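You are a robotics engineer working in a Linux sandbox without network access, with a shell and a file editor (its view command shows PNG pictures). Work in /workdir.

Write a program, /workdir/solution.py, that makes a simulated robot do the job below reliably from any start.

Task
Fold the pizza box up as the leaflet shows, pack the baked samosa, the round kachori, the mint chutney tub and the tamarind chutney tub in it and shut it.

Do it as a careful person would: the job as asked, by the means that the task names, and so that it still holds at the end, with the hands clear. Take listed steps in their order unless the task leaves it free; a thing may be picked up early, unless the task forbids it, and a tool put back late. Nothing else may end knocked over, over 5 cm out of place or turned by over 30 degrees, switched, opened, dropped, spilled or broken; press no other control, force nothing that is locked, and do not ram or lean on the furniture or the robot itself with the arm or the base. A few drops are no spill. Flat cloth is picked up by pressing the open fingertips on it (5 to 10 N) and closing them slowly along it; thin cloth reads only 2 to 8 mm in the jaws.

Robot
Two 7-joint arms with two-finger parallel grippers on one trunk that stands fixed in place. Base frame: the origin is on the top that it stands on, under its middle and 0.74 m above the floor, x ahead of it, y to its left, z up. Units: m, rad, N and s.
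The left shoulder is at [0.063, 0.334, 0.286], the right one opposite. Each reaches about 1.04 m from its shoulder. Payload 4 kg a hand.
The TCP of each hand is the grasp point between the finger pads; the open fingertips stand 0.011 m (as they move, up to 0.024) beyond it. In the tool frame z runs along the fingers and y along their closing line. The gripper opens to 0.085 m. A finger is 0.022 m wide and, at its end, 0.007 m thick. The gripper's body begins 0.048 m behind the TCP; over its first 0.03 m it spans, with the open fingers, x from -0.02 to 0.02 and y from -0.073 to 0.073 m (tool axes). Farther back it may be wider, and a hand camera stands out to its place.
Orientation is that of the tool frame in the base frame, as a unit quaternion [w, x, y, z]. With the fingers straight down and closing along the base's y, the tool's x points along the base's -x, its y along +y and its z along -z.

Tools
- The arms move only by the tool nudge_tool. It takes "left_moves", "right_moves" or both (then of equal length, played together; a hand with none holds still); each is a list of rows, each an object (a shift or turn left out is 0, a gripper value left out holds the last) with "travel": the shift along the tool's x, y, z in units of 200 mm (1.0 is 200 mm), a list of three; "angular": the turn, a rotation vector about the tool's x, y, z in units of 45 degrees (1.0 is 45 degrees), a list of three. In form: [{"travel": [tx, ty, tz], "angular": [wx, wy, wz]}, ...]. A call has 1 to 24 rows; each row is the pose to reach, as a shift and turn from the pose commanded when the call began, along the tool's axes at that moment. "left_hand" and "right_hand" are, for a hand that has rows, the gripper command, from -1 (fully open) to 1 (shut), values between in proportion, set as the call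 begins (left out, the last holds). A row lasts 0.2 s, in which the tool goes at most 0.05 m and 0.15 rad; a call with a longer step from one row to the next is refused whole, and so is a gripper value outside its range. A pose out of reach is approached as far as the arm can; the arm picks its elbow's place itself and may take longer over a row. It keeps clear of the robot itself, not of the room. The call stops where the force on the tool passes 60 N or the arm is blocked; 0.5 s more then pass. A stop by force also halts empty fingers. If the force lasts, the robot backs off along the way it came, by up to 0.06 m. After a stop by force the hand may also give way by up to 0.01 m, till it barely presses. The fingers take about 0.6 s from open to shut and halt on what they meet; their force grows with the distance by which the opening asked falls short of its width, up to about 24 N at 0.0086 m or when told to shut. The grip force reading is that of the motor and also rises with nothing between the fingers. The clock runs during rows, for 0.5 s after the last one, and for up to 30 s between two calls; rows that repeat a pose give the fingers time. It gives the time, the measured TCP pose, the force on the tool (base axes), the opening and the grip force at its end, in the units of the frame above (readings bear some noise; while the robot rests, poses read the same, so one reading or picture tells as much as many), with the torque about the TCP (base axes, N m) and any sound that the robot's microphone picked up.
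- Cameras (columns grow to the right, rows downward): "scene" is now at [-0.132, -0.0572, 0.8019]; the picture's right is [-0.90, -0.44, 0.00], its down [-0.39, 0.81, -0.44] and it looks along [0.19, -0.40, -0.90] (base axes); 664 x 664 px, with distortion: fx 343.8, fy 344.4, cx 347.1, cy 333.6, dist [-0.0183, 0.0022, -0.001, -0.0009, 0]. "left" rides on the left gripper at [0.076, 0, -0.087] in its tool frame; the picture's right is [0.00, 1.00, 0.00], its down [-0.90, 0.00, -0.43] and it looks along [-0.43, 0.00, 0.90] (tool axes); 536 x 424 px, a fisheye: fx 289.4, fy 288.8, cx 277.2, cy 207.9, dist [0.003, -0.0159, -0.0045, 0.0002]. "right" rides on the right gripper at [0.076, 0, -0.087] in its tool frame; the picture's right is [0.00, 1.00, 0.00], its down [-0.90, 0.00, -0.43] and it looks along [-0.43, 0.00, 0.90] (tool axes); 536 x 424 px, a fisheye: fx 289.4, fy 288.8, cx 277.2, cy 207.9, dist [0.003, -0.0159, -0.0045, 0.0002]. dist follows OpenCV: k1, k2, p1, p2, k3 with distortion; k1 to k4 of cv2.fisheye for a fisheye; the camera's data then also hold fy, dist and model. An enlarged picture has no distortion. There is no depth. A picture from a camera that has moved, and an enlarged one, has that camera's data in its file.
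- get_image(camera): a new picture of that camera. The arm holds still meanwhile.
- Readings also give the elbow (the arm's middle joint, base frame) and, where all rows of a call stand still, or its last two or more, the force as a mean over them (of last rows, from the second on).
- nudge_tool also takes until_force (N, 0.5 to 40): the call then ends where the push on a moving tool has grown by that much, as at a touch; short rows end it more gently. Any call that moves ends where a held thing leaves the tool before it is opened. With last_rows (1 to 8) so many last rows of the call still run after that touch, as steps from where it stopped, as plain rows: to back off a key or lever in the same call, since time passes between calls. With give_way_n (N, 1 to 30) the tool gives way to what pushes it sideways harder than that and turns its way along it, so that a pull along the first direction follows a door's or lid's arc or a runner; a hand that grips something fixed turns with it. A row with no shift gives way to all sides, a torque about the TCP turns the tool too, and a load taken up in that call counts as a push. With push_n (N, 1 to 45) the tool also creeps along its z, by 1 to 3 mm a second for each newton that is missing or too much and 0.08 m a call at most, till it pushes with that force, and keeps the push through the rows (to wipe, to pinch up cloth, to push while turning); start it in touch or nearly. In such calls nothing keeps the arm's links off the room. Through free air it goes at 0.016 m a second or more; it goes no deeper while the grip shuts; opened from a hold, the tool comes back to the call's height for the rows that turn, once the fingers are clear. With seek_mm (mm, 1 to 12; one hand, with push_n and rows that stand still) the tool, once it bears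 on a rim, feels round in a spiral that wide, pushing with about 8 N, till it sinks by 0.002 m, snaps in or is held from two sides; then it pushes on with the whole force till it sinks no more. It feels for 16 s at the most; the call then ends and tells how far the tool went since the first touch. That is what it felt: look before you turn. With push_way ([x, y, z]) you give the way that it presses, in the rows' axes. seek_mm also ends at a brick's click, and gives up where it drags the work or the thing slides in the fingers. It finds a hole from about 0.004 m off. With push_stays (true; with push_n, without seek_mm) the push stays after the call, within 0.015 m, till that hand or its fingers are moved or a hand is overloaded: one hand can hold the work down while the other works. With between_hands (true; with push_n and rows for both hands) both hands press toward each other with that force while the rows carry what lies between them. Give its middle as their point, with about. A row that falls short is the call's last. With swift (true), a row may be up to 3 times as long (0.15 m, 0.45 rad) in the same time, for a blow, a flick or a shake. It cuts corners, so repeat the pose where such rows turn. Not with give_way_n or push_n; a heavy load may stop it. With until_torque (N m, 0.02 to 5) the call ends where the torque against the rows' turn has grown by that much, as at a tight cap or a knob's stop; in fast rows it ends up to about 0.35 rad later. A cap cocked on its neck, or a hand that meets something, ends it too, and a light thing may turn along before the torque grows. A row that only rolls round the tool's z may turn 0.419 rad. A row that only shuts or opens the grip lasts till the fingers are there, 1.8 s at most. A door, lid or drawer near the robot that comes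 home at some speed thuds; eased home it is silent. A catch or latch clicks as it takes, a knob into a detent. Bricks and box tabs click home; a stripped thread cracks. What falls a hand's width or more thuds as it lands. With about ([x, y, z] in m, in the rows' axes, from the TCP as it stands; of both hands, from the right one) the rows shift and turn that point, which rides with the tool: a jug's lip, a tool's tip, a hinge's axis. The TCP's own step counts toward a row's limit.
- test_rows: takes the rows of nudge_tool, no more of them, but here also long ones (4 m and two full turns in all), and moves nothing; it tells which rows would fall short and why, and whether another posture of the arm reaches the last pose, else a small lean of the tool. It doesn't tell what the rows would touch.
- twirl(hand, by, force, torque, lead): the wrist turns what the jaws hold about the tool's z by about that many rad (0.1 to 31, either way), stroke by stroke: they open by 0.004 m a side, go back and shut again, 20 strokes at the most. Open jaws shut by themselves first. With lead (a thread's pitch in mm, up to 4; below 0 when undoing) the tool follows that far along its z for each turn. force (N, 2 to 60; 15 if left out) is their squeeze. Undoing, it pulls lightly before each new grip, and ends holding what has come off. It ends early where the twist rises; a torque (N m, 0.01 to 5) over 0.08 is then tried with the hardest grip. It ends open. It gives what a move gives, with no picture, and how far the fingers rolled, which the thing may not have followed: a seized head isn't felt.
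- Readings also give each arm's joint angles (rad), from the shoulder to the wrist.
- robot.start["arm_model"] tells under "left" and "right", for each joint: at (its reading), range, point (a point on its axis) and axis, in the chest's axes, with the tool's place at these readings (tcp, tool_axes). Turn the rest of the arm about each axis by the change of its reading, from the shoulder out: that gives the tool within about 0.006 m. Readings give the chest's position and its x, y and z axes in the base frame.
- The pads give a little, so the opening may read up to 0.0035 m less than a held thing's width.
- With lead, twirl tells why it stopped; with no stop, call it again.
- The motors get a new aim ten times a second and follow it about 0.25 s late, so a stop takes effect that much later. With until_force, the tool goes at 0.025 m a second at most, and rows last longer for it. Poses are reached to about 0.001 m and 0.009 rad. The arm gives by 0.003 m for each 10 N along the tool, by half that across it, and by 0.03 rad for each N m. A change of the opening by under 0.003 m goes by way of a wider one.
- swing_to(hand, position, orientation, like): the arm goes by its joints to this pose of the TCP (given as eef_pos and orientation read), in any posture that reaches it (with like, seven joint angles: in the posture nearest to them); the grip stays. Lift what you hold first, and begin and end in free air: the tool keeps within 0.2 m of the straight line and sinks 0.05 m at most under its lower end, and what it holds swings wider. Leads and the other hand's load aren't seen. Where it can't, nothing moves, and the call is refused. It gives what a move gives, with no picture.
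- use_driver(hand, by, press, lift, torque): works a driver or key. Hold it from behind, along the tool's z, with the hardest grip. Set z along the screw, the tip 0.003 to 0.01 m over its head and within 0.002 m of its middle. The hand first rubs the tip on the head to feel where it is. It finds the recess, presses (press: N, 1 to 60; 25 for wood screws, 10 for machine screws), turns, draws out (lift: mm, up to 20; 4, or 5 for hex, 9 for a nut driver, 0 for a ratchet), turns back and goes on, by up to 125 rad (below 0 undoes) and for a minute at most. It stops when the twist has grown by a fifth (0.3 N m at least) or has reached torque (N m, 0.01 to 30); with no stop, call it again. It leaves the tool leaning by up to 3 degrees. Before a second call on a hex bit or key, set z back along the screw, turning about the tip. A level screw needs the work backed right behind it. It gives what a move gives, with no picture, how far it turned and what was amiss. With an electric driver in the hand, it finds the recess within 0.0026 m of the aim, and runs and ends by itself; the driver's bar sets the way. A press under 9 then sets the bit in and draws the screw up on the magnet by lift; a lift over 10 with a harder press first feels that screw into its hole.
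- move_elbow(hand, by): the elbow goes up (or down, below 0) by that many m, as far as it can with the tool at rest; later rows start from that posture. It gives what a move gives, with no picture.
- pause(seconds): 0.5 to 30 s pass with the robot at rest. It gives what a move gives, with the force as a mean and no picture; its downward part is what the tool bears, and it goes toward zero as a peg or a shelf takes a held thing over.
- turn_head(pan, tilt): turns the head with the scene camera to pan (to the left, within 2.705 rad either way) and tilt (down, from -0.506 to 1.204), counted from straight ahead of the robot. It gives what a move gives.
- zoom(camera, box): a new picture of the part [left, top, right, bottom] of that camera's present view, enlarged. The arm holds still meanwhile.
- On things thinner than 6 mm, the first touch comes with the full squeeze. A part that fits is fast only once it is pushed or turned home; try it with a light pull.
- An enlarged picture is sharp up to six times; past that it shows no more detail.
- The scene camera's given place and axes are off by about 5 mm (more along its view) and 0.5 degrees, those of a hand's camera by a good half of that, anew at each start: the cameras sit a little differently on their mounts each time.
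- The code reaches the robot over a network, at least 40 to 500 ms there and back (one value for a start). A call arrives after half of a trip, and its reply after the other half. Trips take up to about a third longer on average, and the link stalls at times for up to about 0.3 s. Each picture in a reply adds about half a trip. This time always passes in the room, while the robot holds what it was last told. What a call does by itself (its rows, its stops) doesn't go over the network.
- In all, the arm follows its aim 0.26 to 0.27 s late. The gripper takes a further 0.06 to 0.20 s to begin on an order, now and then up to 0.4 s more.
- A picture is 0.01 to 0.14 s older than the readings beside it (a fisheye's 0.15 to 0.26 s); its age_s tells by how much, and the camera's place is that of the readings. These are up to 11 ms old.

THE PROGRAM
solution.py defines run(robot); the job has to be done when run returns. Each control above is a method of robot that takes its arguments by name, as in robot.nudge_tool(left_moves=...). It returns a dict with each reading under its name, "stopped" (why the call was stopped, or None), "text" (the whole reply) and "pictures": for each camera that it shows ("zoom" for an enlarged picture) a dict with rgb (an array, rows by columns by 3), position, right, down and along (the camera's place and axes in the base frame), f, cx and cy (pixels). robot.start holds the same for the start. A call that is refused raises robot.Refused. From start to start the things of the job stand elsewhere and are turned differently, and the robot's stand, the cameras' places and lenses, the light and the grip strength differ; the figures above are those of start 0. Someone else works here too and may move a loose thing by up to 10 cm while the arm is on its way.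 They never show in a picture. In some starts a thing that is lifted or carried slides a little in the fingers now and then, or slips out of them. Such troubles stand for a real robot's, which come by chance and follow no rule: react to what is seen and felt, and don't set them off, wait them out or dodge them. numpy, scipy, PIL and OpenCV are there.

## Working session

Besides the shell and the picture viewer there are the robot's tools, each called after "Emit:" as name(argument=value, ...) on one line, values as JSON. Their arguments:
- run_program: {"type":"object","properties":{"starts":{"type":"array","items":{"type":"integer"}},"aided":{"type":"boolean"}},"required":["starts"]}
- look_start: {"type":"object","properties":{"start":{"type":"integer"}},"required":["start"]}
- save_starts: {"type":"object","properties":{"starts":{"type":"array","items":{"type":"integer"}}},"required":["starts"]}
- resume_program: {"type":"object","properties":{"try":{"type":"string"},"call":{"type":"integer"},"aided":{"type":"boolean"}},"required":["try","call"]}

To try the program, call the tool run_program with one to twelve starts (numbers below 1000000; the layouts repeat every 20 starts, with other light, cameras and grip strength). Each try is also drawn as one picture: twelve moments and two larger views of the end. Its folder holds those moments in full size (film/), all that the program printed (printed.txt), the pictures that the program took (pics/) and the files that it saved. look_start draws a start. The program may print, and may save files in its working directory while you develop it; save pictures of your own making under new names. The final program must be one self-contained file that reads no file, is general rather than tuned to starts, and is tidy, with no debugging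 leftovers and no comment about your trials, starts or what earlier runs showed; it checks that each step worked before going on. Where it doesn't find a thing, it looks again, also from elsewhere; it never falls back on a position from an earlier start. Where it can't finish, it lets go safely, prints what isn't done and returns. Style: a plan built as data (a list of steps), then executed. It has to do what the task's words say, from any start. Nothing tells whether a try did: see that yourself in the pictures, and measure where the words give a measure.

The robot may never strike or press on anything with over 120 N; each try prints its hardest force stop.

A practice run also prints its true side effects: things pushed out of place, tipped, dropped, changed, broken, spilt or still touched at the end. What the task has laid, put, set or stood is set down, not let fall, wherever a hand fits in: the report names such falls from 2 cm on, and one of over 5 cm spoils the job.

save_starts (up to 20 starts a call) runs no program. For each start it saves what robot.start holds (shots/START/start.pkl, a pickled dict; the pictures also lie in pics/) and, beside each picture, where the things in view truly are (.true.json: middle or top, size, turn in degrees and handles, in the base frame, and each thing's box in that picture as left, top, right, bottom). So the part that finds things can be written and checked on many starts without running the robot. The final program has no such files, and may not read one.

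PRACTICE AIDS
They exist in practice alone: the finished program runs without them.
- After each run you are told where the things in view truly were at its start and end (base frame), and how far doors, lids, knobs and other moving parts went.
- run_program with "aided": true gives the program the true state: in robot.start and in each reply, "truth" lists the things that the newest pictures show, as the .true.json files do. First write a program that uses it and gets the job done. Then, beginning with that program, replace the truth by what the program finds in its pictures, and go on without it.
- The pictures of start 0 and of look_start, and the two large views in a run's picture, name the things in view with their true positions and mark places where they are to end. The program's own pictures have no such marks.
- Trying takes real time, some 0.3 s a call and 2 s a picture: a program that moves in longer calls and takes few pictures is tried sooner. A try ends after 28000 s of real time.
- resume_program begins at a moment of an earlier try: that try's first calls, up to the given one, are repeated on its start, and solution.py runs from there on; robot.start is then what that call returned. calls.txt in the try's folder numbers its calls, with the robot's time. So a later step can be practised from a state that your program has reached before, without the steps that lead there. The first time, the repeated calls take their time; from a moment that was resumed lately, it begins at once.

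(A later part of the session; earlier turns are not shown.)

View /workdir/my/m0.png

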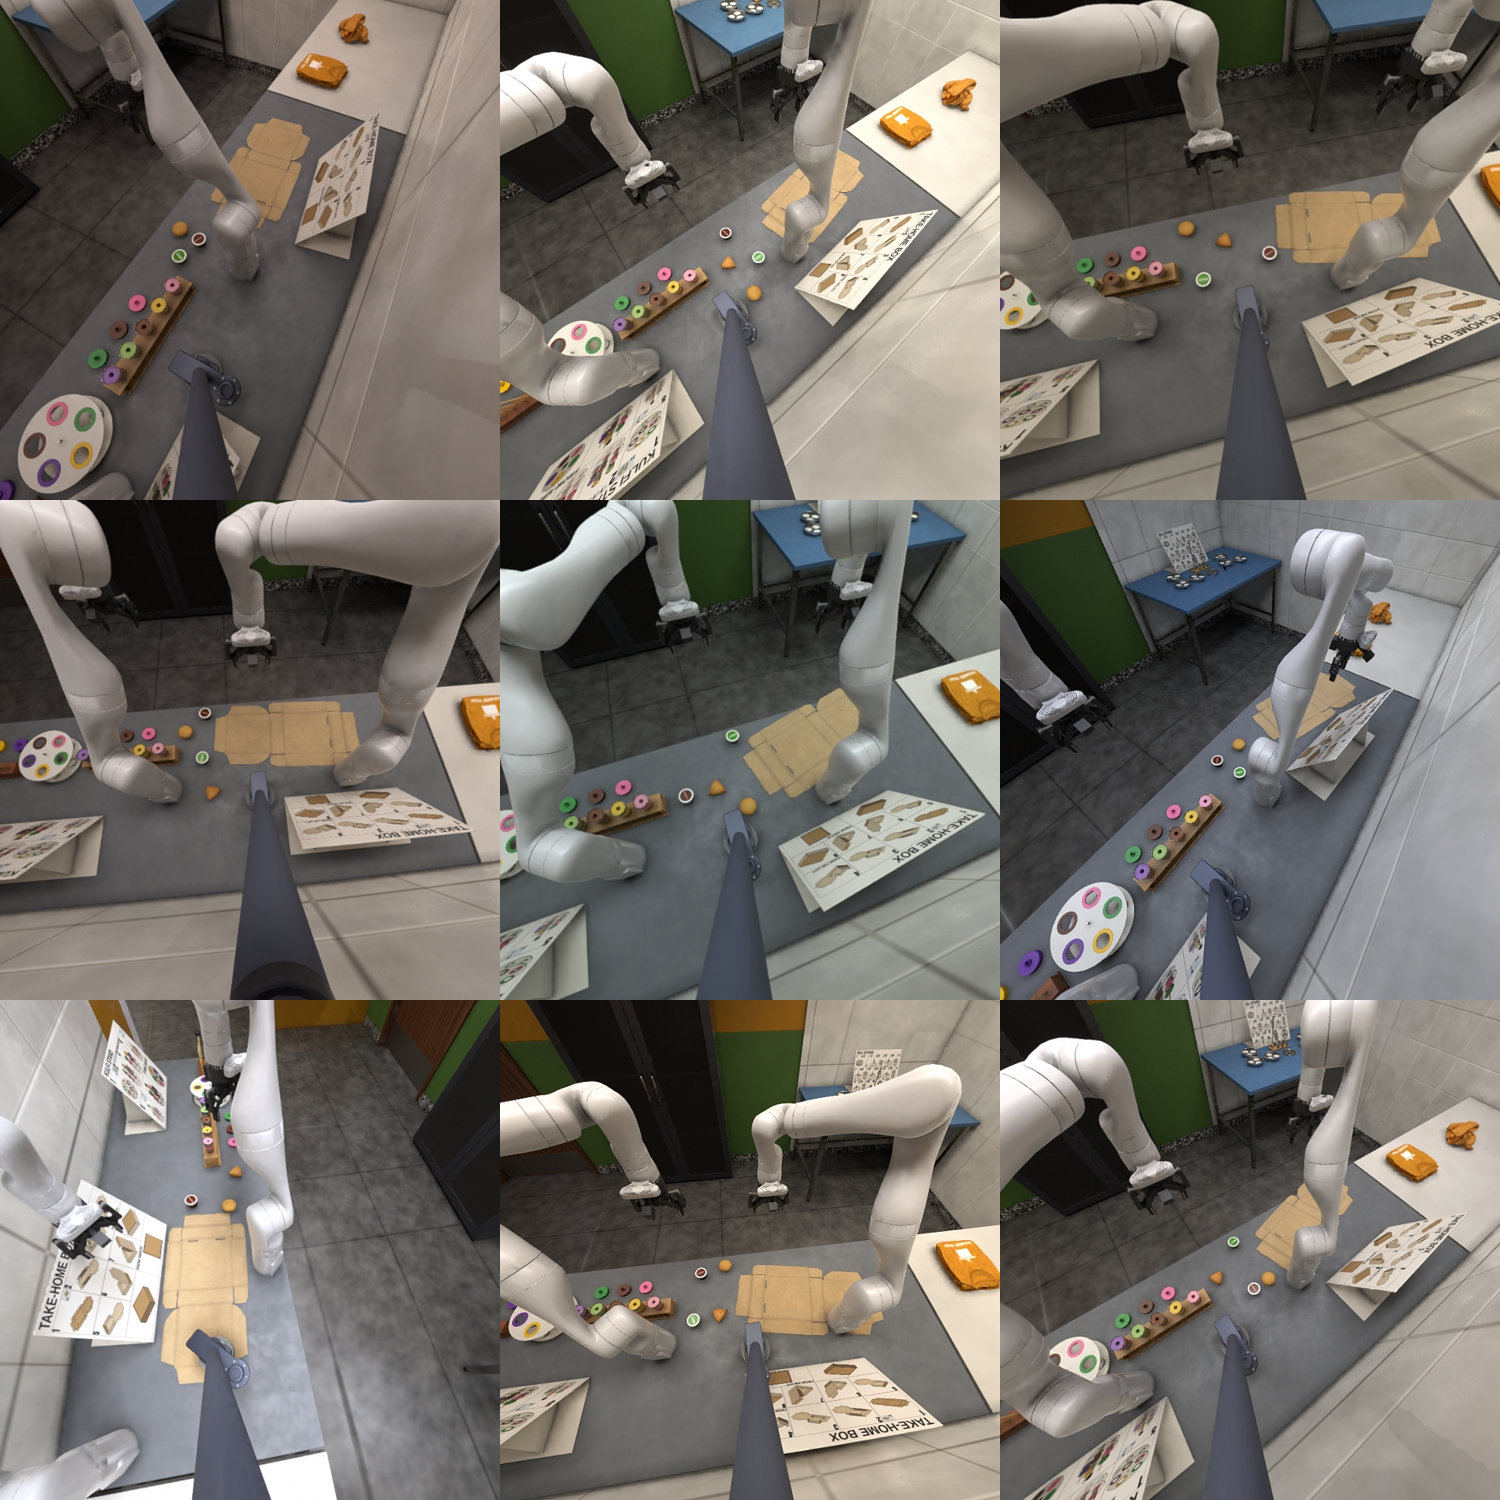

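View /workdir/my/m1.png

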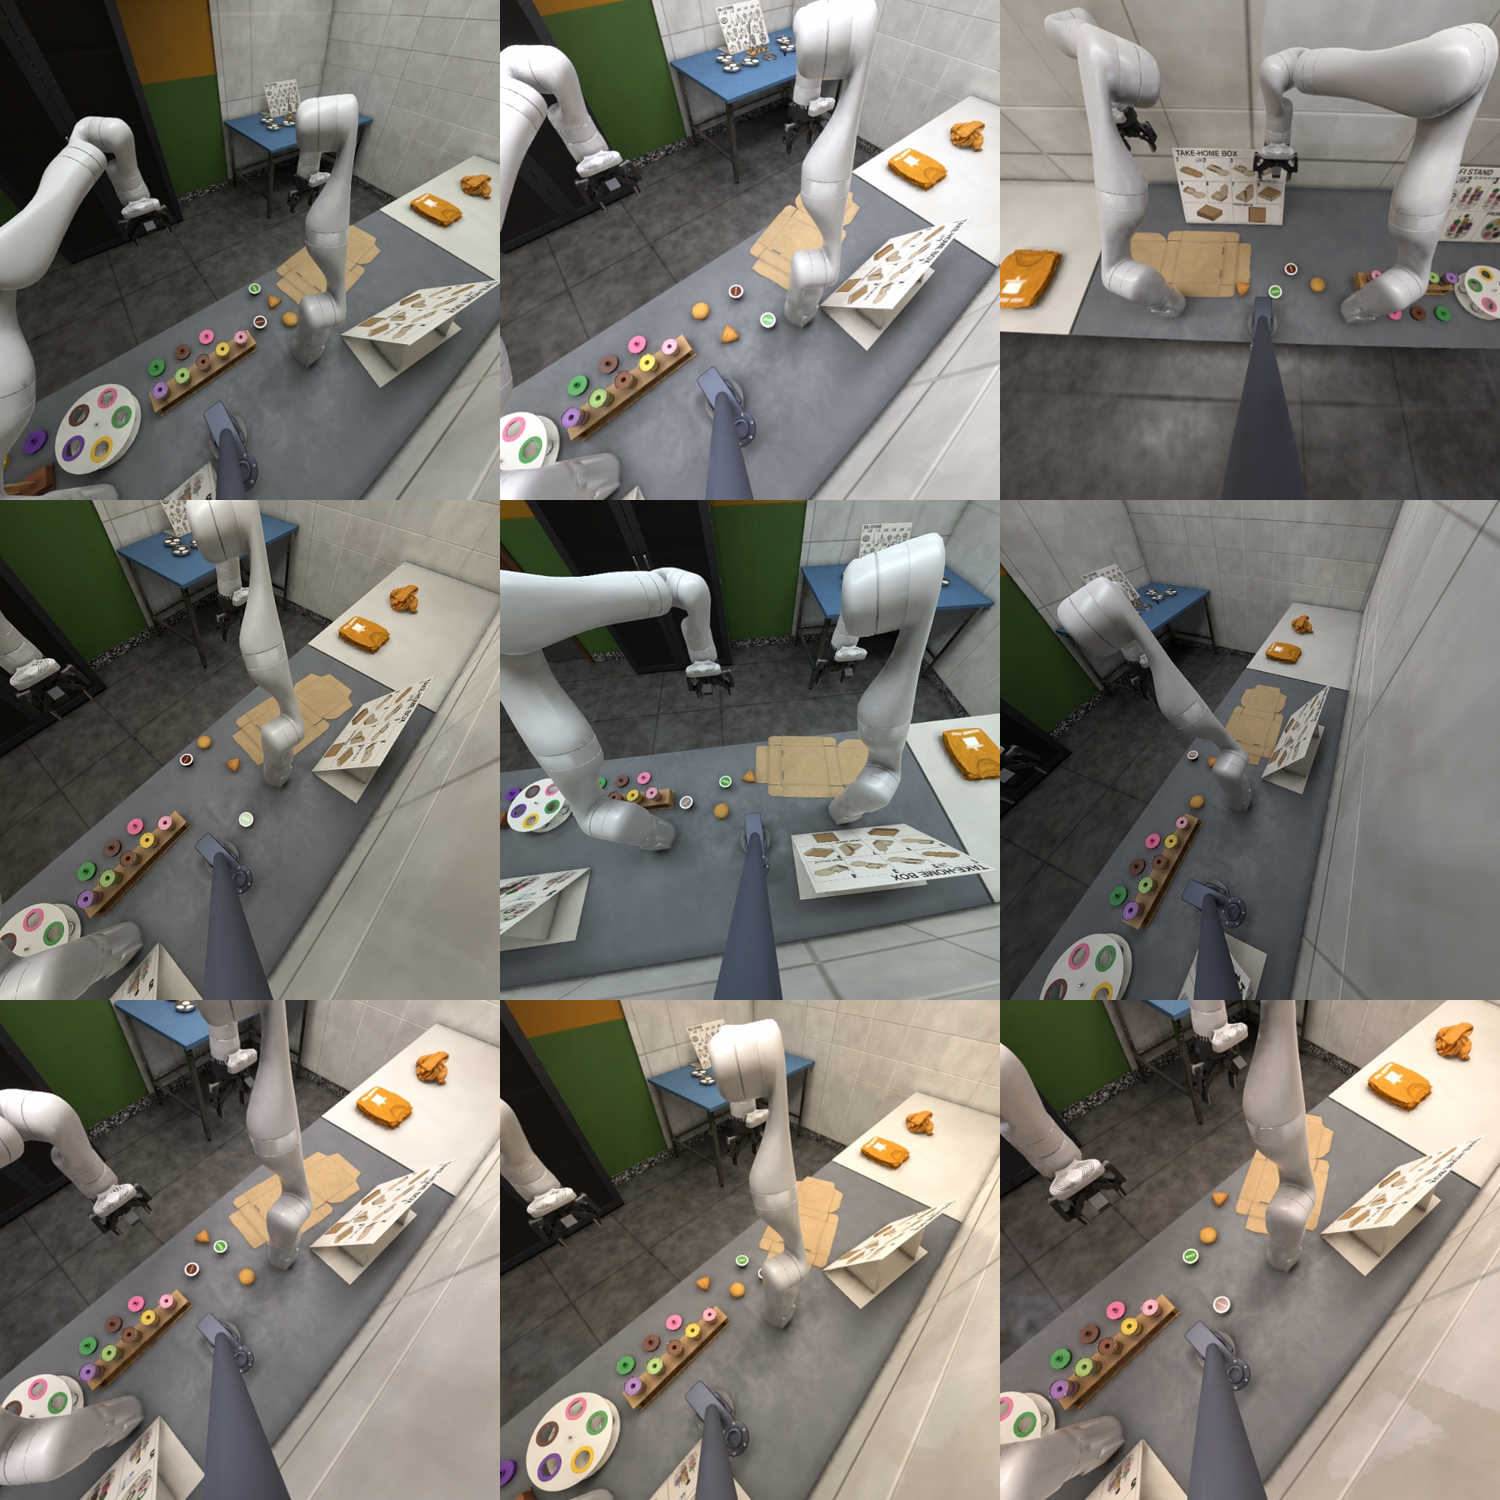

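```bash
cd /workdir; cat > solution.py <<'E'
import json, numpy as np
from PIL import Image
def run(robot):
    print(json.dumps(robot.start.get('truth'),indent=0)[:6000])
    for n,b in dict(a=[222,190,392,305],b=[228,195,310,260],c=[290,195,385,260],d=[228,240,310,305],e=[295,240,385,305],f=[165,290,345,410]).items():
        r=robot.zoom(camera='scene',box=b)
        p=r['pictures']['zoom']
        print(n,p['rgb'].shape,{k:v for k,v in p.items() if k!='rgb'})
    print(r['text'])
    print([m for m in dir(robot)])
E
```

```text
(no output)
```

Emit:
run_program(starts=[11], aided=true)

```text
start 11: the program ran to its end; ended at 3 s after 6 calls; force stops 0; side effects: none; picture: runs/002_start11/film.png
truly, at the start (base frame, m): pizza box middle [0.233, 0.261, 0.002], turned 1.0 degrees; baked samosa middle [0.12, 0.08, 0.013], turned 83.0 degrees; pizza box inside top [0.233, 0.262, 0.003], turned 1.0 degrees; round kachori middle [0.149, -0.204, 0.014], turned -114.0 degrees; mint chutney tub middle [0.113, -0.043, 0.016], turned 100.0 degrees; tamarind chutney tub middle [0.203, -0.103, 0.016], turned -165.0 degrees; box leaflet middle [0.512, 0.138, 0.133], turned -90.0 degrees; pizza box right front ear middle [0.351, 0.139, 0.002], turned to -0.0 degrees (shut 90.0, open 0.0); pizza box inner wall middle [0.235, 0.081, 0.002], turned to 0.0 degrees (shut 90.0, open 0.0); pizza box right back ear middle [0.349, 0.383, 0.002], turned to 0.0 degrees (shut 90.0, open 0.0); pizza box right lid wing middle [0.338, 0.504, 0.002], turned to 0.0 degrees (shut 90.0, open 0.0); pizza box wall top middle [0.235, 0.109, 0.002], turned to 0.0 degrees (shut 90.0, open 0.0); pizza box front wall middle [0.234, 0.138, 0.002], turned to -0.0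 degrees (shut 90.0, open 0.0); pizza box right side middle [0.35, 0.262, 0.002], turned to -0.0 degrees (shut 90.0, open 0.0); pizza box lid middle [0.231, 0.5, 0.002], turned to -0.0 degrees (shut 90.0, open 0.0); pizza box back wall middle [0.232, 0.383, 0.002], turned to 0.0 degrees (shut 90.0, open 0.0)
truly, at the end (base frame, m): pizza box middle [0.233, 0.261, 0.002], turned 1.0 degrees; baked samosa middle [0.12, 0.08, 0.013], turned 83.0 degrees; pizza box inside top [0.233, 0.262, 0.003], turned 1.0 degrees; round kachori middle [0.149, -0.204, 0.014], turned -114.0 degrees; mint chutney tub middle [0.113, -0.043, 0.016], turned 100.0 degrees; tamarind chutney tub middle [0.203, -0.103, 0.016], turned -165.0 degrees; box leaflet middle [0.512, 0.138, 0.133], turned -90.0 degrees; pizza box right front ear middle [0.351, 0.139, 0.002], turned to -0.0 degrees (shut 90.0, open 0.0); pizza box inner wall middle [0.235, 0.081, 0.002], turned to 0.0 degrees (shut 90.0, open 0.0); pizza box right back ear middle [0.349, 0.383, 0.002], turned to 0.0 degrees (shut 90.0, open 0.0); pizza box right lid wing middle [0.338, 0.504, 0.002], turned to 0.0 degrees (shut 90.0, open 0.0); pizza box wall top middle [0.235, 0.109, 0.002], turned to 0.0 degrees (shut 90.0, open 0.0); pizza box front wall middle [0.234, 0.138, 0.002], turned to -0.0 degrees (shut 90.0, open 0.0); pizza box right side middle [0.35, 0.262, 0.002], turned to -0.0 degrees (shut 90.0, open 0.0); pizza box lid middle [0.231, 0.5, 0.002], turned to -0.0 degrees (shut 90.0, open 0.0); pizza box back wall middle [0.232, 0.383, 0.002], turned to 0.0 degrees (shut 90.0, open 0.0)
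truly, parts that move: pizza box right front ear turns from 90 (shut) to 0 (open) degrees: -0 at the start, -0 to -0 on the way, -0 at the end; pizza box inner wall turns from 90 (shut) to 0 (open) degrees: 0 at the start, 0 to 0 on the way, 0 at the end; pizza box right back ear turns from 90 (shut) to 0 (open) degrees: 0 at the start, 0 to 0 on the way, 0 at the end; pizza box right lid wing turns from 90 (shut) to 0 (open) degrees: 0 at the start, 0 to 0 on the way, 0 at the end; pizza box wall top turns from 90 (shut) to 0 (open) degrees: 0 at the start, 0 to 0 on the way, 0 at the end; pizza box front wall turns from 90 (shut) to 0 (open) degrees: -0 at the start, -0 to -0 on the way, -0 at the end; pizza box right side turns from 90 (shut) to 0 (open) degrees: -0 at the start, -0 to -0 on the way, -0 at the end; pizza box lid turns from 90 (shut) to 0 (open) degrees: -0 at the start, -0 to -0 on the way, -0 at the end
[
0.01,
-1.0,
0.0
],
"pivot": [
0.325,
0.261,
0.002
],
"now": -0.0,
"shut_open": [
90.0,
0.0
]
},
{
"name": "pizza box lid",
"centre": [
0.231,
0.5,
0.002
],
"moves": "turns",
"axis": [
1.0,
0.01,
0.0
],
"pivot": [
0.232,
0.408,
0.002
],
"now": -0.0,
"shut_open": [
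90.0,
0.0
]
},
{
"name": "pizza box back wall",
"centre": [
0.232,
0.383,
0.002
],
"moves": "turns",
"axis": [
1.0,
0.01,
0.0
],
"pivot": [
0.232,
0.357,
0.002
],
"now": 0.0,
"shut_open": [
90.0,
0.0
]
}
]
a (664, 664, 3) {'position': array([-0.0963,  0.0023,  0.8019]), 'right': array([ 0.036 , -0.9994,  0.    ]), 'down': array([-0.8966, -0.0323, -0.4416]), 'along': array([ 0.4413,  0.0159, -0.8972]), 'f': 1113.1, 'cx': 488.4, 'cy': 667.1, 'age_s': 0.104}
b (664, 664, 3) {'position': array([-0.0963,  0.0023,  0.8019]), 'right': array([ 0.036 , -0.9994,  0.    ]), 'down': array([-0.8966, -0.0323, -0.4416]), 'along': array([ 0.4413,  0.0159, -0.8972]), 'f': 2306.7, 'cx': 962.8, 'cy': 1187.1, 'age_s': 0.102}
c (664, 664, 3) {'position': array([-0.0963,  0.0023,  0.8019]), 'right': array([ 0.036 , -0.9994,  0.    ]), 'down': array([-0.8966, -0.0323, -0.4416]), 'along': array([ 0.4413,  0.0159, -0.8972]), 'f': 1996.6, 'cx': 398.5, 'cy': 1071.6, 'age_s': 0.097}
d (664, 664, 3) {'position': array([-0.0963,  0.0023,  0.8019]), 'right': array([ 0.036 , -0.9994,  0.    ]), 'down': array([-0.8966, -0.0323, -0.4416]), 'along': array([ 0.4413,  0.0159, -0.8972]), 'f': 2311.6, 'cx': 963.4, 'cy': 824.9, 'age_s': 0.099}
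e (664, 664, 3) {'position': array([-0.0963,  0.0023,  0.8019]), 'right': array([ 0.036 , -0.9994,  0.    ]), 'down': array([-0.8966, -0.0323, -0.4416]), 'along': array([ 0.4413,  0.0159, -0.8972]), 'f': 2111.7, 'cx': 383.9, 'cy': 781.9, 'age_s': 0.12}
f (664, 664, 3) {'position': array([-0.0963,  0.0023,  0.8019]), 'right': array([ 0.036 , -0.9994,  0.    ]), 'down': array([-0.8966, -0.0323, -0.4416]), 'along': array([ 0.4413,  0.0159, -0.8972]), 'f': 1049.3, 'cx': 671.5, 'cy': 270.8, 'age_s': 0.115}
3.66 times; it has an f, cx and cy of its own
['Refused', '__class__', '__delattr__', '__dict__', '__dir__', '__doc__', '__eq__', '__firstlineno__', '__format__', '__ge__', '__getattr__', '__getattribute__', '__getstate__', '__gt__', '__hash__', '__init__', '__init_subclass__', '__le__', '__lt__', '__module__', '__ne__', '__new__', '__reduce__', '__reduce_ex__', '__repr__', '__setattr__', '__sizeof__', '__static_attributes__', '__str__', '__subclasshook__', '__weakref__', '_answer', '_n', 'start']
```

```bash
cd /workdir; ls -R runs/002_start11; cat runs/002_start11/calls.txt
```

```text
runs/002_start11:
calls.txt
film
film.png
pics
printed.txt
solution.py

runs/002_start11/film:
00_0s.png
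01_0s.png
02_0s.png
03_0s.png
04_0s.png
05_0s.png
06_3s.png
07_3s.png
08_3s.png
09_3s.png
10_3s.png
11_3s.png

runs/002_start11/pics:
000_left.json
000_left.png
000_right.json
000_right.png
000_scene.json
000_scene.png
001_zoom.json
001_zoom.png
002_zoom.json
002_zoom.png
003_zoom.json
003_zoom.png
004_zoom.json
004_zoom.png
005_zoom.json
005_zoom.png
006_zoom.json
006_zoom.png
1 0.2 s zoom
2 0.6 s zoom
3 1.1 s zoom
4 1.6 s zoom
5 2.1 s zoom
6 2.5 s zoom
```

View /workdir/runs/002_start11/pics/001_zoom.png

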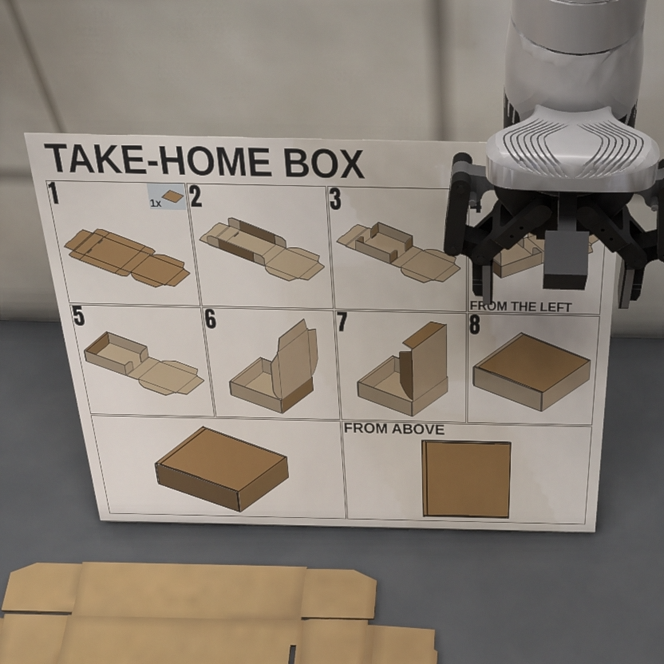

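```bash
cd /workdir; python3 -c "
import numpy as np
from PIL import Image
ims=[np.array(Image.open(f'runs/002_start11/pics/00{i}_zoom.png').convert('RGB')) for i in (2,3,4,5)]
Image.fromarray(np.vstack([np.hstack(ims[:2]),np.hstack(ims[2:])])).save('my/leaf.png')
"
```

```text
(no output)
```

View /workdir/my/leaf.png

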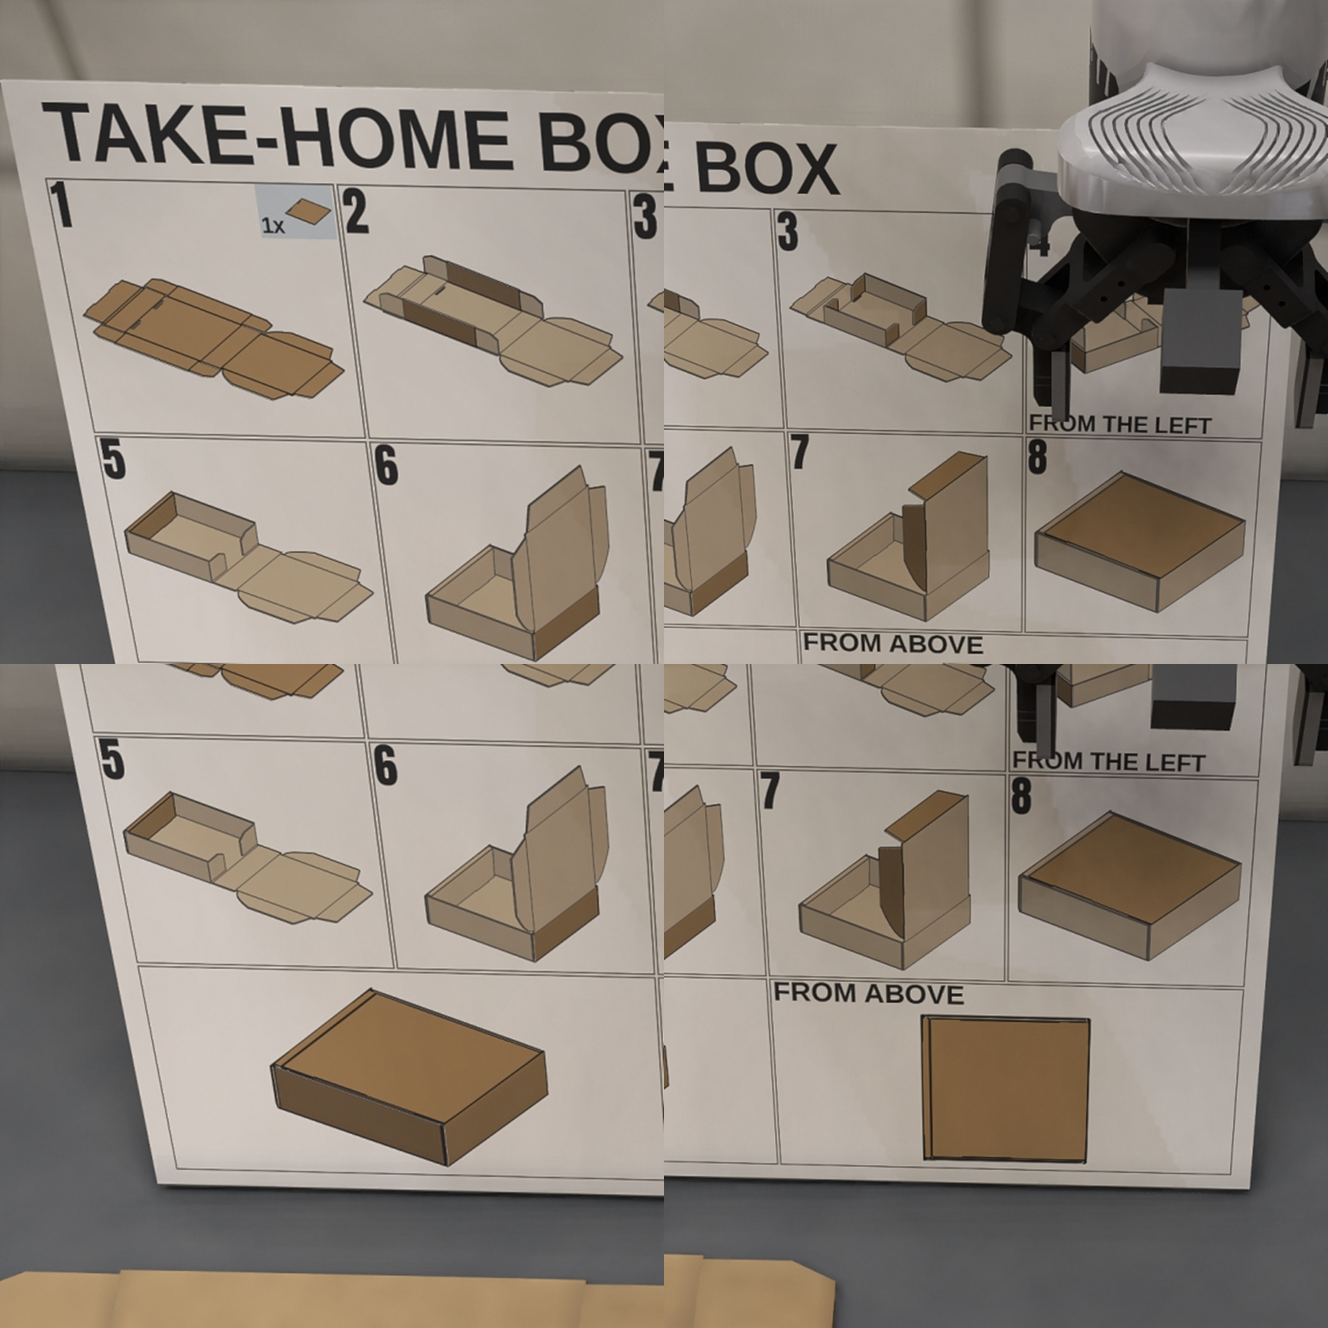

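View /workdir/runs/002_start11/film.png

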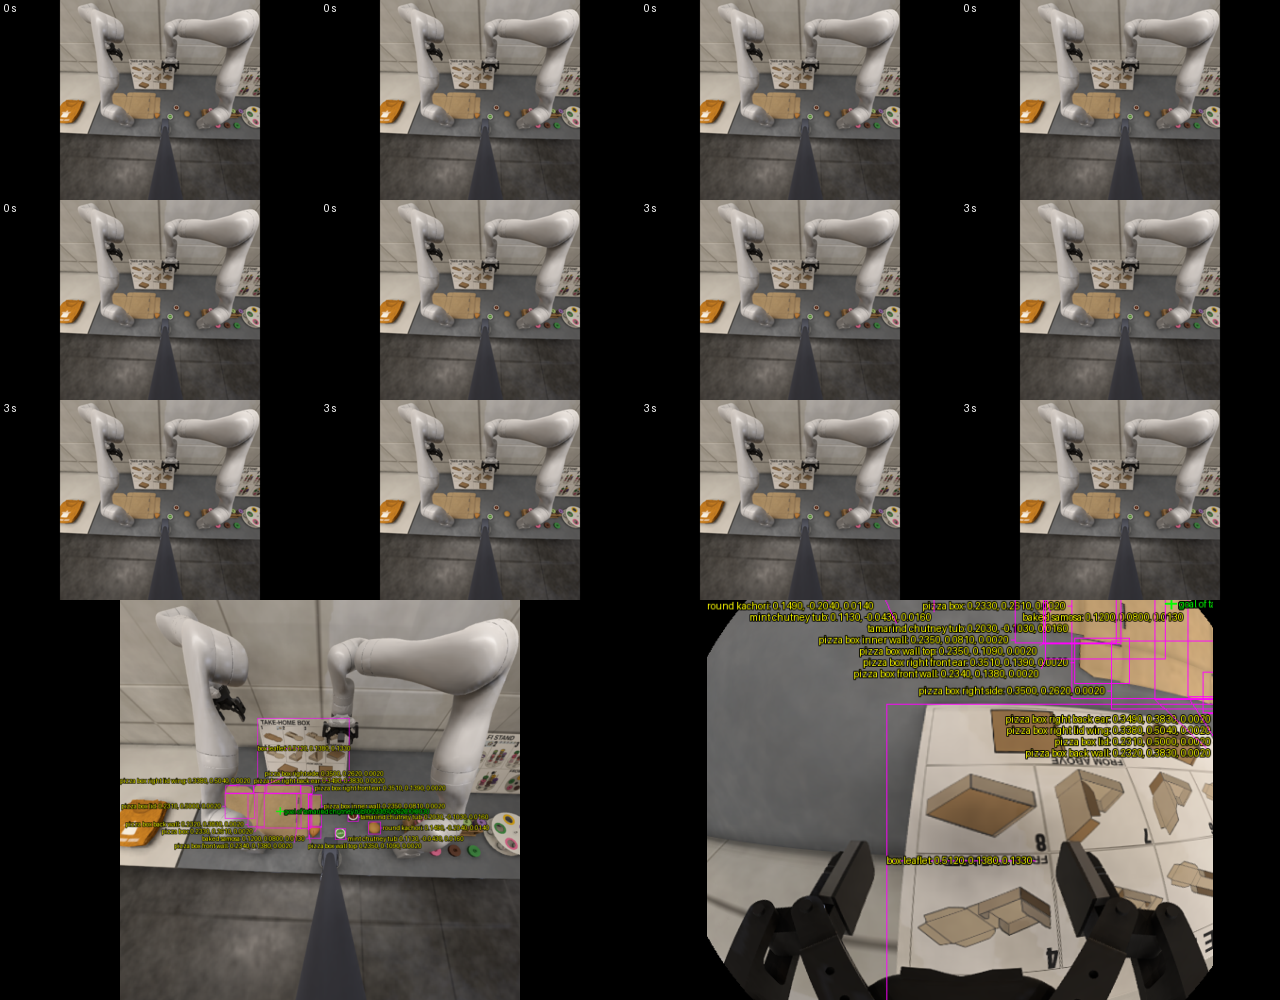

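```bash
cd /workdir; python3 -c "
import pickle,json,numpy as np,collections
D=collections.defaultdict(list)
for i in range(20):
    T={}
    for c in ['scene','left','right']:
        for t in json.load(open(f'shots/{i}/pics/000_{c}.true.json'))['things']: T[t['name']]=t
    b=T['pizza box'];c=np.array(b['centre'])
    # refine yaw
    a=np.radians(b['yaw']);R=np.array([[np.cos(a),-np.sin(a),0],[np.sin(a),np.cos(a),0],[0,0,1]])
    for n,t in T.items():
        if 'pivot' in t:
            D[n].append(np.r_[(np.array(t['centre'])-c)@R,(np.array(t['pivot'])-c)@R,np.array(t['axis'])@R,((np.array(t['handles'][0])-c)@R if 'handles' in t else np.zeros(3))])
np.set_printoptions(precision=4,suppress=True,linewidth=200)
for n in sorted(D): print(n,len(D[n]),np.mean(D[n],0))
"; head -c 3000 runs/002_start11/printed.txt | tr -d '\n'
```

```text
pizza box back wall 14 [ 0.0001  0.1222  0.     -0.0001  0.0967  0.      1.0008 -0.0012  0.      0.      0.      0.    ]
pizza box front wall 11 [-0.0004 -0.1222  0.     -0.0004 -0.0965  0.     -1.0002  0.003   0.      0.      0.      0.    ]
pizza box inner wall 10 [-0.0006 -0.1794  0.     -0.0005 -0.1542  0.     -1.0006  0.0041  0.     -0.0008 -0.1966  0.    ]
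pizza box left back ear 14 [-0.1171  0.122   0.     -0.1177  0.0934  0.      1.0011 -0.0026  0.     -0.1067  0.144   0.    ]
pizza box left front ear 14 [-0.1173 -0.1221  0.     -0.1181 -0.0929  0.     -1.0013  0.0031  0.     -0.1073 -0.145   0.    ]
pizza box left lid wing 9 [-0.1068  0.243   0.     -0.0869  0.2396  0.      0.0021  1.0016  0.     -0.1218  0.2546  0.    ]
pizza box left side 14 [-0.1174  0.0003  0.     -0.0917  0.0002  0.      0.0029  1.0012  0.      0.      0.      0.    ]
pizza box lid 9 [-0.0002  0.2393  0.     -0.0002  0.1477  0.      1.0009 -0.0008  0.      0.      0.      0.    ]
pizza box lid flap 4 [ 0.0005  0.3517  0.     -0.      0.3303  0.      1.0008 -0.0053  0.      0.0007  0.3653  0.    ]
pizza box right back ear 6 [ 0.1168  0.1215  0.      0.1175  0.0931  0.      1.0005 -0.0005  0.      0.1124  0.1436  0.    ]
pizza box right front ear 5 [ 0.1165 -0.123   0.      0.1173 -0.0939  0.     -0.9986  0.002   0.      0.112  -0.1458  0.    ]
pizza box right lid wing 7 [ 0.1069  0.2426  0.      0.087   0.2391  0.     -0.0016 -0.9999  0.      0.1221  0.2542  0.    ]
pizza box right side 8 [ 0.117   0.      0.      0.0912 -0.      0.     -0.0003 -1.      0.      0.      0.      0.    ]
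pizza box wall top 11 [-0.0003 -0.151   0.     -0.0005 -0.1475  0.     -1.0002  0.003   0.      0.      0.      0.    ]
[{"name": "pizza box","centre": [0.233,0.261,0.002],"size": [0.183,0.193,0.003],"yaw": 1.0,"tilt": 0,"foot_top_z": [0.0,0.003]},{"name": "baked samosa","centre": [0.12,0.08,0.013],"size": [0.058,0.055,0.026],"yaw": 83.0,"tilt": 0,"foot_top_z": [0.0,0.026]},{"name": "pizza box inside","top": [0.233,0.262,0.003],"size": [0.156,0.156],"yaw": 1.0},{"name": "round kachori","centre": [0.149,-0.204,0.014],"size": [0.056,0.053,0.027],"yaw": -114.0,"tilt": 0,"foot_top_z": [0.0,0.027]},{"name": "mint chutney tub","centre": [0.113,-0.043,0.016],"size": [0.048,0.048,0.032],"yaw": 100.0,"tilt": 0,"foot_top_z": [0.0,0.032]},{"name": "tamarind chutney tub","centre": [0.203,-0.103,0.016],"size": [0.048,0.048,0.032],"yaw": -165.0,"tilt": 0,"foot_top_z": [0.0,0.032]},{"name": "box leaflet","centre": [0.512,0.138,0.133],"size": [0.42,0.193,0.265],"yaw": -90.0,"tilt": 0,"foot_top_z": [0.0,0.265]},{"name": "pizza box right front ear","centre": [0.351,0.139,0.002],"handles": [[0.347,0.116,0.002]],"moves": "turns","axis": [-1.0,-0.01,0.0],"pivot": [0.352,0.168,0.002],"now": -0.0,"shut_open": [90.0,0.0]},{"name": "pizza box inner wall","centre": [0.235,0.081,0.002],"handles": [[0.235,0.064,0.002]],"moves": "turns","axis": [-1.0,-0.01,0.0],"pivot": [0.235,0.106,0.002],"now": 0.0,"shut_open": [90.0,0.0]},{"name": "pizza box right back ear","centre": [0.349,0.383,0.002],"handles": [[0.344,0.405,0.002]],"moves": "turns","axis": [1.0,0.01,0.0],"pivot": [0.35,0.355,0.002],"now": 0.0,"shut_open": [90.0,0.0]},{"name": "pizza box right lid wing","centre": [0.338,0.504,0.002],"handles": [[0.353,0.516,0.002]],"moves": "turns","axis": [0.01,-1.0,0.0],"pivot": [0.318,0.501,0.002],"now": 0.0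,"shut_open": [90.0,0.0]},{"name": "pizza box wall top","centre": [0.235,0.109,0.002],"moves": "turns","axis": [-1.0,-0.01,0.0],"pivot": [0.234,0.113,0.002],"now": 0.0,"shut_open": [90.0,0.0]},{"name": "pizza box front wall","centre": [0.234,0.138,0.002],"moves": "turns","axis": [-1.0,-0.01,0.0],"pivot": [0.234,0.164,0.002],"now": -0.0,"shut_open": [90.0,0.0]},{"name": "pizza box right side","centre": [0.35,0.262,0.002],"moves": "turns","axis": [0.01,-1.0,0.0],"pivot": [0.325,0.261,0.002],"now": -0.0,"shut_open": [90.0,0.0]},{"name": "pizza box lid","centre": [0.231,0.5,0.002],"moves": "turns","axis": [1.0,0.01,0.0],"pivot": [0.232,0.408,0.002],"now": -0.0,"shut_open": [90.0,0.0]},{"name": "pizza box back wall","centre": [0.232,0.383,0.002],"moves": "turns","axis": [1.0,0.01,0.0],"pivot": [0.232,0.357,0.002],"now": 0.0,"shut_open": [90.0,0.0]}]a (664, 664, 3) {'position': array([-0.0963,  0.0023,  0.8019]), 'right': array([ 0.036 ,
```

View /workdir/runs/002_start11/pics/006_zoom.png

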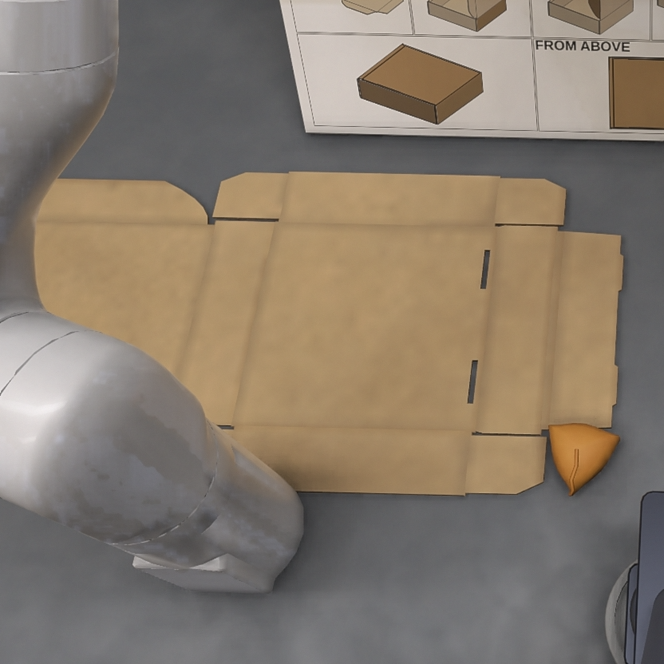

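```bash
cd /workdir; mkdir -p dev; cat > dev/xlib.py <<'E'
import json, time, pickle
import numpy as np
import cv2
from scipy.spatial.transform import Rotation as Rot
np.set_printoptions(precision=4, suppress=True, linewidth=200)
def rv(v): return Rot.from_rotvec(np.asarray(v,float)).as_matrix()
def lg(R): return Rot.from_matrix(R).as_rotvec()
def T_(R=np.eye(3),p=(0,0,0)):
    T=np.eye(4);T[:3,:3]=R;T[:3,3]=p;return T
def tr(*p): return T_(p=p)
def rx(d): return T_(rv([np.radians(d),0,0]))
def ry(d): return T_(rv([0,np.radians(d),0]))
def rz(d): return T_(rv([0,0,np.radians(d)]))
inv=np.linalg.inv
DOWN=T_(np.diag([-1.,1,-1]))
def lerp(A,B,s):
    return T_(A[:3,:3]@rv(s*lg(A[:3,:3].T@B[:3,:3])),A[:3,3]*(1-s)+B[:3,3]*s)
class Bot:
    def __init__(s,robot):
        s.r=robot; s.last=robot.start; s.truth={}
        s.cmd={h:s.pose(h) for h in('left','right')}
        s.note(robot.start)
    def note(s,r):
        if 'right_eef_pos' in r: s.last=r
        for t in r.get('truth') or []: s.truth[t['name']]=t
        return r
    def pose(s,h):
        q=s.last[h+'_orientation'];return T_(Rot.from_quat([q[1],q[2],q[3],q[0]]).as_matrix(),s.last[h+'_eef_pos'])
    def box(s):
        b=s.truth['pizza box'];return tr(b['centre'][0],b['centre'][1],0)@rz(b['yaw'])
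    def angles(s):
        return {n[10:]:t['now'] for n,t in s.truth.items() if 'now' in t}
    def go(s,h,poses,w=None,step=0.045,turn=0.14,**kw):
        if isinstance(poses,np.ndarray): poses=[poses]
        P=[];A=s.cmd[h]
        for B in poses:
            n=max(1,int(np.ceil(max(np.linalg.norm(B[:3,3]-A[:3,3])/step,np.linalg.norm(lg(A[:3,:3].T@B[:3,:3]))/turn))))
            P+=[lerp(A,B,(i+1)/n) for i in range(n)];A=B
        while P:
            Q,P=P[:20],P[20:]
            rows=[]
            for B in Q:
                D=inv(s.cmd[h])@B
                rows.append(dict(travel=list(map(float,D[:3,3]/0.2)),angular=list(map(float,lg(D[:3,:3])/(np.pi/4)))))
            a={h+'_moves':rows}
            if w is not None: a[h+'_hand']=float(np.clip(1-2*w/0.085,-1,1))
            t0=time.time()
            r=s.note(s.r.nudge_tool(**a,**kw))
            s.dt=time.time()-t0
            if r['stopped']:
                s.cmd[h]=s.pose(h);return r
            s.cmd[h]=Q[-1]
        return r
    def show(s,h,tag='',F=None):
        r=s.last;F=np.eye(4) if F is None else F
        M=s.pose(h);E=inv(s.cmd[h])@M
        print(tag,'t',r['time_s'],'p',(inv(F)@M)[:3,3],'err',np.round(1e3*F[:3,:3].T@(M[:3,3]-s.cmd[h][:3,3]),1),np.round(lg(E[:3,:3]),3),'F',np.round(F[:3,:3].T@r[h+'_ft_force'],1),'w',r[h+'_grip_width'],'g',r[h+'_finger_force'],r['stopped'] or '')
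E
cat > dev/e1.py <<'E'
def run(robot):
    b=Bot(robot);B=b.box();h='right'
    r=b.go(h,[B@tr(0,0,0.25)@rz(180)@DOWN]);print(r['text'],list(r['pictures']),b.dt,r.keys());b.show(h,'above',B)
    t0=time.time();r=b.note(robot.get_image(camera='right'));print(r['text'],time.time()-t0,r.keys())
    r=b.go(h,[B@tr(0,0,0.03)@rz(180)@DOWN]);b.show(h,'low',B)
    for w in (0.085,0.07,0.055,0.04,0.02,0.0):
        r=b.go(h,[B@tr(0,0,0.034)@rz(180)@DOWN]*3,w=w);b.show(h,'low %g'%w,B)
        r=b.go(h,[B@tr(0,0,0.0)@rz(180)@DOWN],until_force=3,step=0.003);b.show(h,'touch',B);print(b.dt)
        r=b.go(h,[b.cmd[h]]*2);b.show(h,'stay',B)
        r=b.go(h,[b.cmd[h]@tr(0,0,0.002)]*3);b.show(h,'+2',B)
        r=b.go(h,[b.cmd[h]@tr(0,0,-0.015)]*2);b.show(h,'-15',B)
    print(r['text'])
    r=robot.test_rows(right_moves=[dict(travel=[0,0,-1]),dict(travel=[0,2,-1]),dict(travel=[0,-4,-1])]);print(r)
E
cat dev/xlib.py dev/e1.py > solution.py
```

```text
(no output)
```

Emit:
run_program(starts=[0], aided=true)

```text
start 0: the program ran to its end; ended at 41 s after 34 calls; force stops 0; side effects: none; picture: runs/003_start0/film.png
truly, at the start (base frame, m): pizza box middle [0.184, -0.682, 0.002], turned -174.0 degrees; baked samosa middle [0.186, -0.438, 0.013], turned 79.0 degrees; pizza box inside top [0.184, -0.684, 0.003], turned -174.0 degrees; round kachori middle [0.326, -0.357, 0.014], turned 140.0 degrees; mint chutney tub middle [0.261, -0.263, 0.016], turned -21.0 degrees; tamarind chutney tub middle [0.237, -0.346, 0.016], turned 64.0 degrees; pizza box left front ear middle [0.288, -0.549, 0.002], turned to -0.0 degrees (shut 90.0, open 0.0); pizza box left side middle [0.301, -0.671, 0.002], turned to 0.0 degrees (shut 90.0, open 0.0); pizza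 box left back ear middle [0.313, -0.792, 0.002], turned to 0.0 degrees (shut 90.0, open 0.0); pink cone lid middle [0.295, -0.075, 0.01], turned 90.0 degrees; brown cone lid middle [0.295, 0.015, 0.01], turned 90.0 degrees; pizza box front wall middle [0.172, -0.561, 0.002], turned to -0.0 degrees (shut 90.0, open 0.0); pizza box wall top middle [0.169, -0.532, 0.002], turned to -0.0 degrees (shut 90.0, open 0.0); pizza box inner wall middle [0.166, -0.504, 0.002], turned to 0.0 degrees (shut 90.0, open 0.0); chocolate kulfi cone middle [0.19, -0.03, 0.056], turned 90.0 degrees; mango kulfi cone middle [0.19, -0.095, 0.056], turned 90.0 degrees
truly, at the end (base frame, m): pizza box middle [0.184, -0.683, 0.002], turned -174.0 degrees; baked samosa middle [0.186, -0.438, 0.013], turned 79.0 degrees; pizza box inside top [0.184, -0.684, 0.003], turned -174.0 degrees; round kachori middle [0.326, -0.357, 0.014], turned 140.0 degrees; mint chutney tub middle [0.261, -0.263, 0.016], turned -21.0 degrees; tamarind chutney tub middle [0.237, -0.346, 0.016], turned 64.0 degrees; pizza box right side middle [0.067, -0.694, 0.002], turned to 0.0 degrees (shut 90.0, open 0.0); pizza box left side middle [0.301, -0.671, 0.002], turned to 0.0 degrees (shut 90.0, open 0.0); pizza box front wall middle [0.172, -0.561, 0.002], turned to 0.0 degrees (shut 90.0, open 0.0); pizza box back wall middle [0.196, -0.804, 0.002], turned to 0.0 degrees (shut 90.0, open 0.0); pizza box wall top middle [0.169, -0.532, 0.002], turned to -0.0 degrees (shut 90.0, open 0.0); pizza box right front ear middle [0.055, -0.573, 0.002], turned to 0.0 degrees (shut 90.0, open 0.0); pizza box left front ear middle [0.288, -0.549, 0.002], turned to -0.0 degrees (shut 90.0, open 0.0); pizza box right back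 ear middle [0.08, -0.816, 0.002], turned to 0.0 degrees (shut 90.0, open 0.0); pizza box left back ear middle [0.313, -0.792, 0.002], turned to 0.0 degrees (shut 90.0, open 0.0); pizza box inner wall middle [0.166, -0.504, 0.002], turned to -0.0 degrees (shut 90.0, open 0.0)
truly, parts that move: pizza box left front ear turns from 90 (shut) to 0 (open) degrees: -0 at the start, -0 to -0 on the way, -0 at the end; pizza box left side turns from 90 (shut) to 0 (open) degrees: 0 at the start, 0 to 0 on the way, 0 at the end; pizza box left back ear turns from 90 (shut) to 0 (open) degrees: 0 at the start, 0 to 0 on the way, 0 at the end; pizza box front wall turns from 90 (shut) to 0 (open) degrees: -0 at the start, -0 to -0 on the way, 0 at the end; pizza box wall top turns from 90 (shut) to 0 (open) degrees: -0 at the start, -0 to -0 on the way, -0 at the end; pizza box inner wall turns from 90 (shut) to 0 (open) degrees: 0 at the start, 0 to 0 on the way, -0 at the end; pizza box right side turns from 90 (shut) to 0 (open) degrees: 0 at the start, 0 to 0 on the way, 0 at the end; pizza box back wall turns from 90 (shut) to 0 (open) degrees: -0 at the start, -0 to -0 on the way, 0 at the end
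, {'name': 'round kachori', 'centre': [0.326, -0.357, 0.014], 'size': [0.056, 0.053, 0.027], 'yaw': 140.0, 'tilt': 0, 'foot_top_z': [0.0, 0.027]}, {'name': 'mint chutney tub', 'centre': [0.261, -0.263, 0.016], 'size': [0.048, 0.048, 0.032], 'yaw': -21.0, 'tilt': 0, 'foot_top_z': [0.0, 0.032]}, {'name': 'tamarind chutney tub', 'centre': [0.237, -0.346, 0.016], 'size': [0.048, 0.048, 0.032], 'yaw': 64.0, 'tilt': 0, 'foot_top_z': [0.0, 0.032]}, {'name': 'pizza box right side', 'centre': [0.067, -0.694, 0.002], 'moves': 'turns', 'axis': [-0.1, 0.99, 0.0], 'pivot': [0.093, -0.692, 0.002], 'now': 0.0, 'shut_open': [90.0, 0.0]}, {'name': 'pizza box left side', 'centre': [0.301, -0.671, 0.002], 'moves': 'turns', 'axis': [0.1, -0.99, 0.0], 'pivot': [0.275, -0.673, 0.002], 'now': 0.0, 'shut_open': [90.0, 0.0]}, {'name': 'pizza box front wall', 'centre': [0.172, -0.561, 0.002], 'moves': 'turns', 'axis': [0.99, 0.1, 0.0], 'pivot': [0.174, -0.586, 0.002], 'now': 0.0, 'shut_open': [90.0, 0.0]}, {'name': 'pizza box back wall', 'centre': [0.196, -0.804, 0.002], 'moves': 'turns', 'axis': [-0.99, -0.1, 0.0], 'pivot': [0.194, -0.779, 0.002], 'now': 0.0, 'shut_open': [90.0, 0.0]}, {'name': 'pizza box wall top', 'centre': [0.169, -0.532, 0.002], 'moves': 'turns', 'axis': [0.99, 0.1, 0.0], 'pivot': [0.169, -0.536, 0.002], 'now': -0.0, 'shut_open': [90.0, 0.0]}, {'name': 'pizza box right front ear', 'centre': [0.055, -0.573, 0.002], 'handles': [[0.057, -0.549, 0.002]], 'moves': 'turns', 'axis': [0.99, 0.1, 0.0], 'pivot': [0.057, -0.602, 0.002], 'now': 0.0, 'shut_open': [90.0, 0.0]}, {'name': 'pizza box left front ear', 'centre': [0.288, -0.549, 0.002], 'handles': [[0.276, -0.527, 0.002]], 'moves': 'turns', 'axis': [0.99, 0.1, 0.0], 'pivot': [0.292, -0.578, 0.002], 'now': -0.0, 'shut_open': [90.0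, 0.0]}, {'name': 'pizza box right back ear', 'centre': [0.08, -0.816, 0.002], 'handles': [[0.086, -0.837, 0.002]], 'moves': 'turns', 'axis': [-0.99, -0.1, 0.0], 'pivot': [0.076, -0.787, 0.002], 'now': 0.0, 'shut_open': [90.0, 0.0]}, {'name': 'pizza box left back ear', 'centre': [0.313, -0.792, 0.002], 'handles': [[0.305, -0.815, 0.002]], 'moves': 'turns', 'axis': [-0.99, -0.1, 0.0], 'pivot': [0.311, -0.763, 0.002], 'now': 0.0, 'shut_open': [90.0, 0.0]}, {'name': 'pizza box inner wall', 'centre': [0.166, -0.504, 0.002], 'handles': [[0.164, -0.487, 0.002]], 'moves': 'turns', 'axis': [0.99, 0.1, 0.0], 'pivot': [0.168, -0.529, 0.002], 'now': -0.0, 'shut_open': [90.0, 0.0]}], 'pictures': {}}
```

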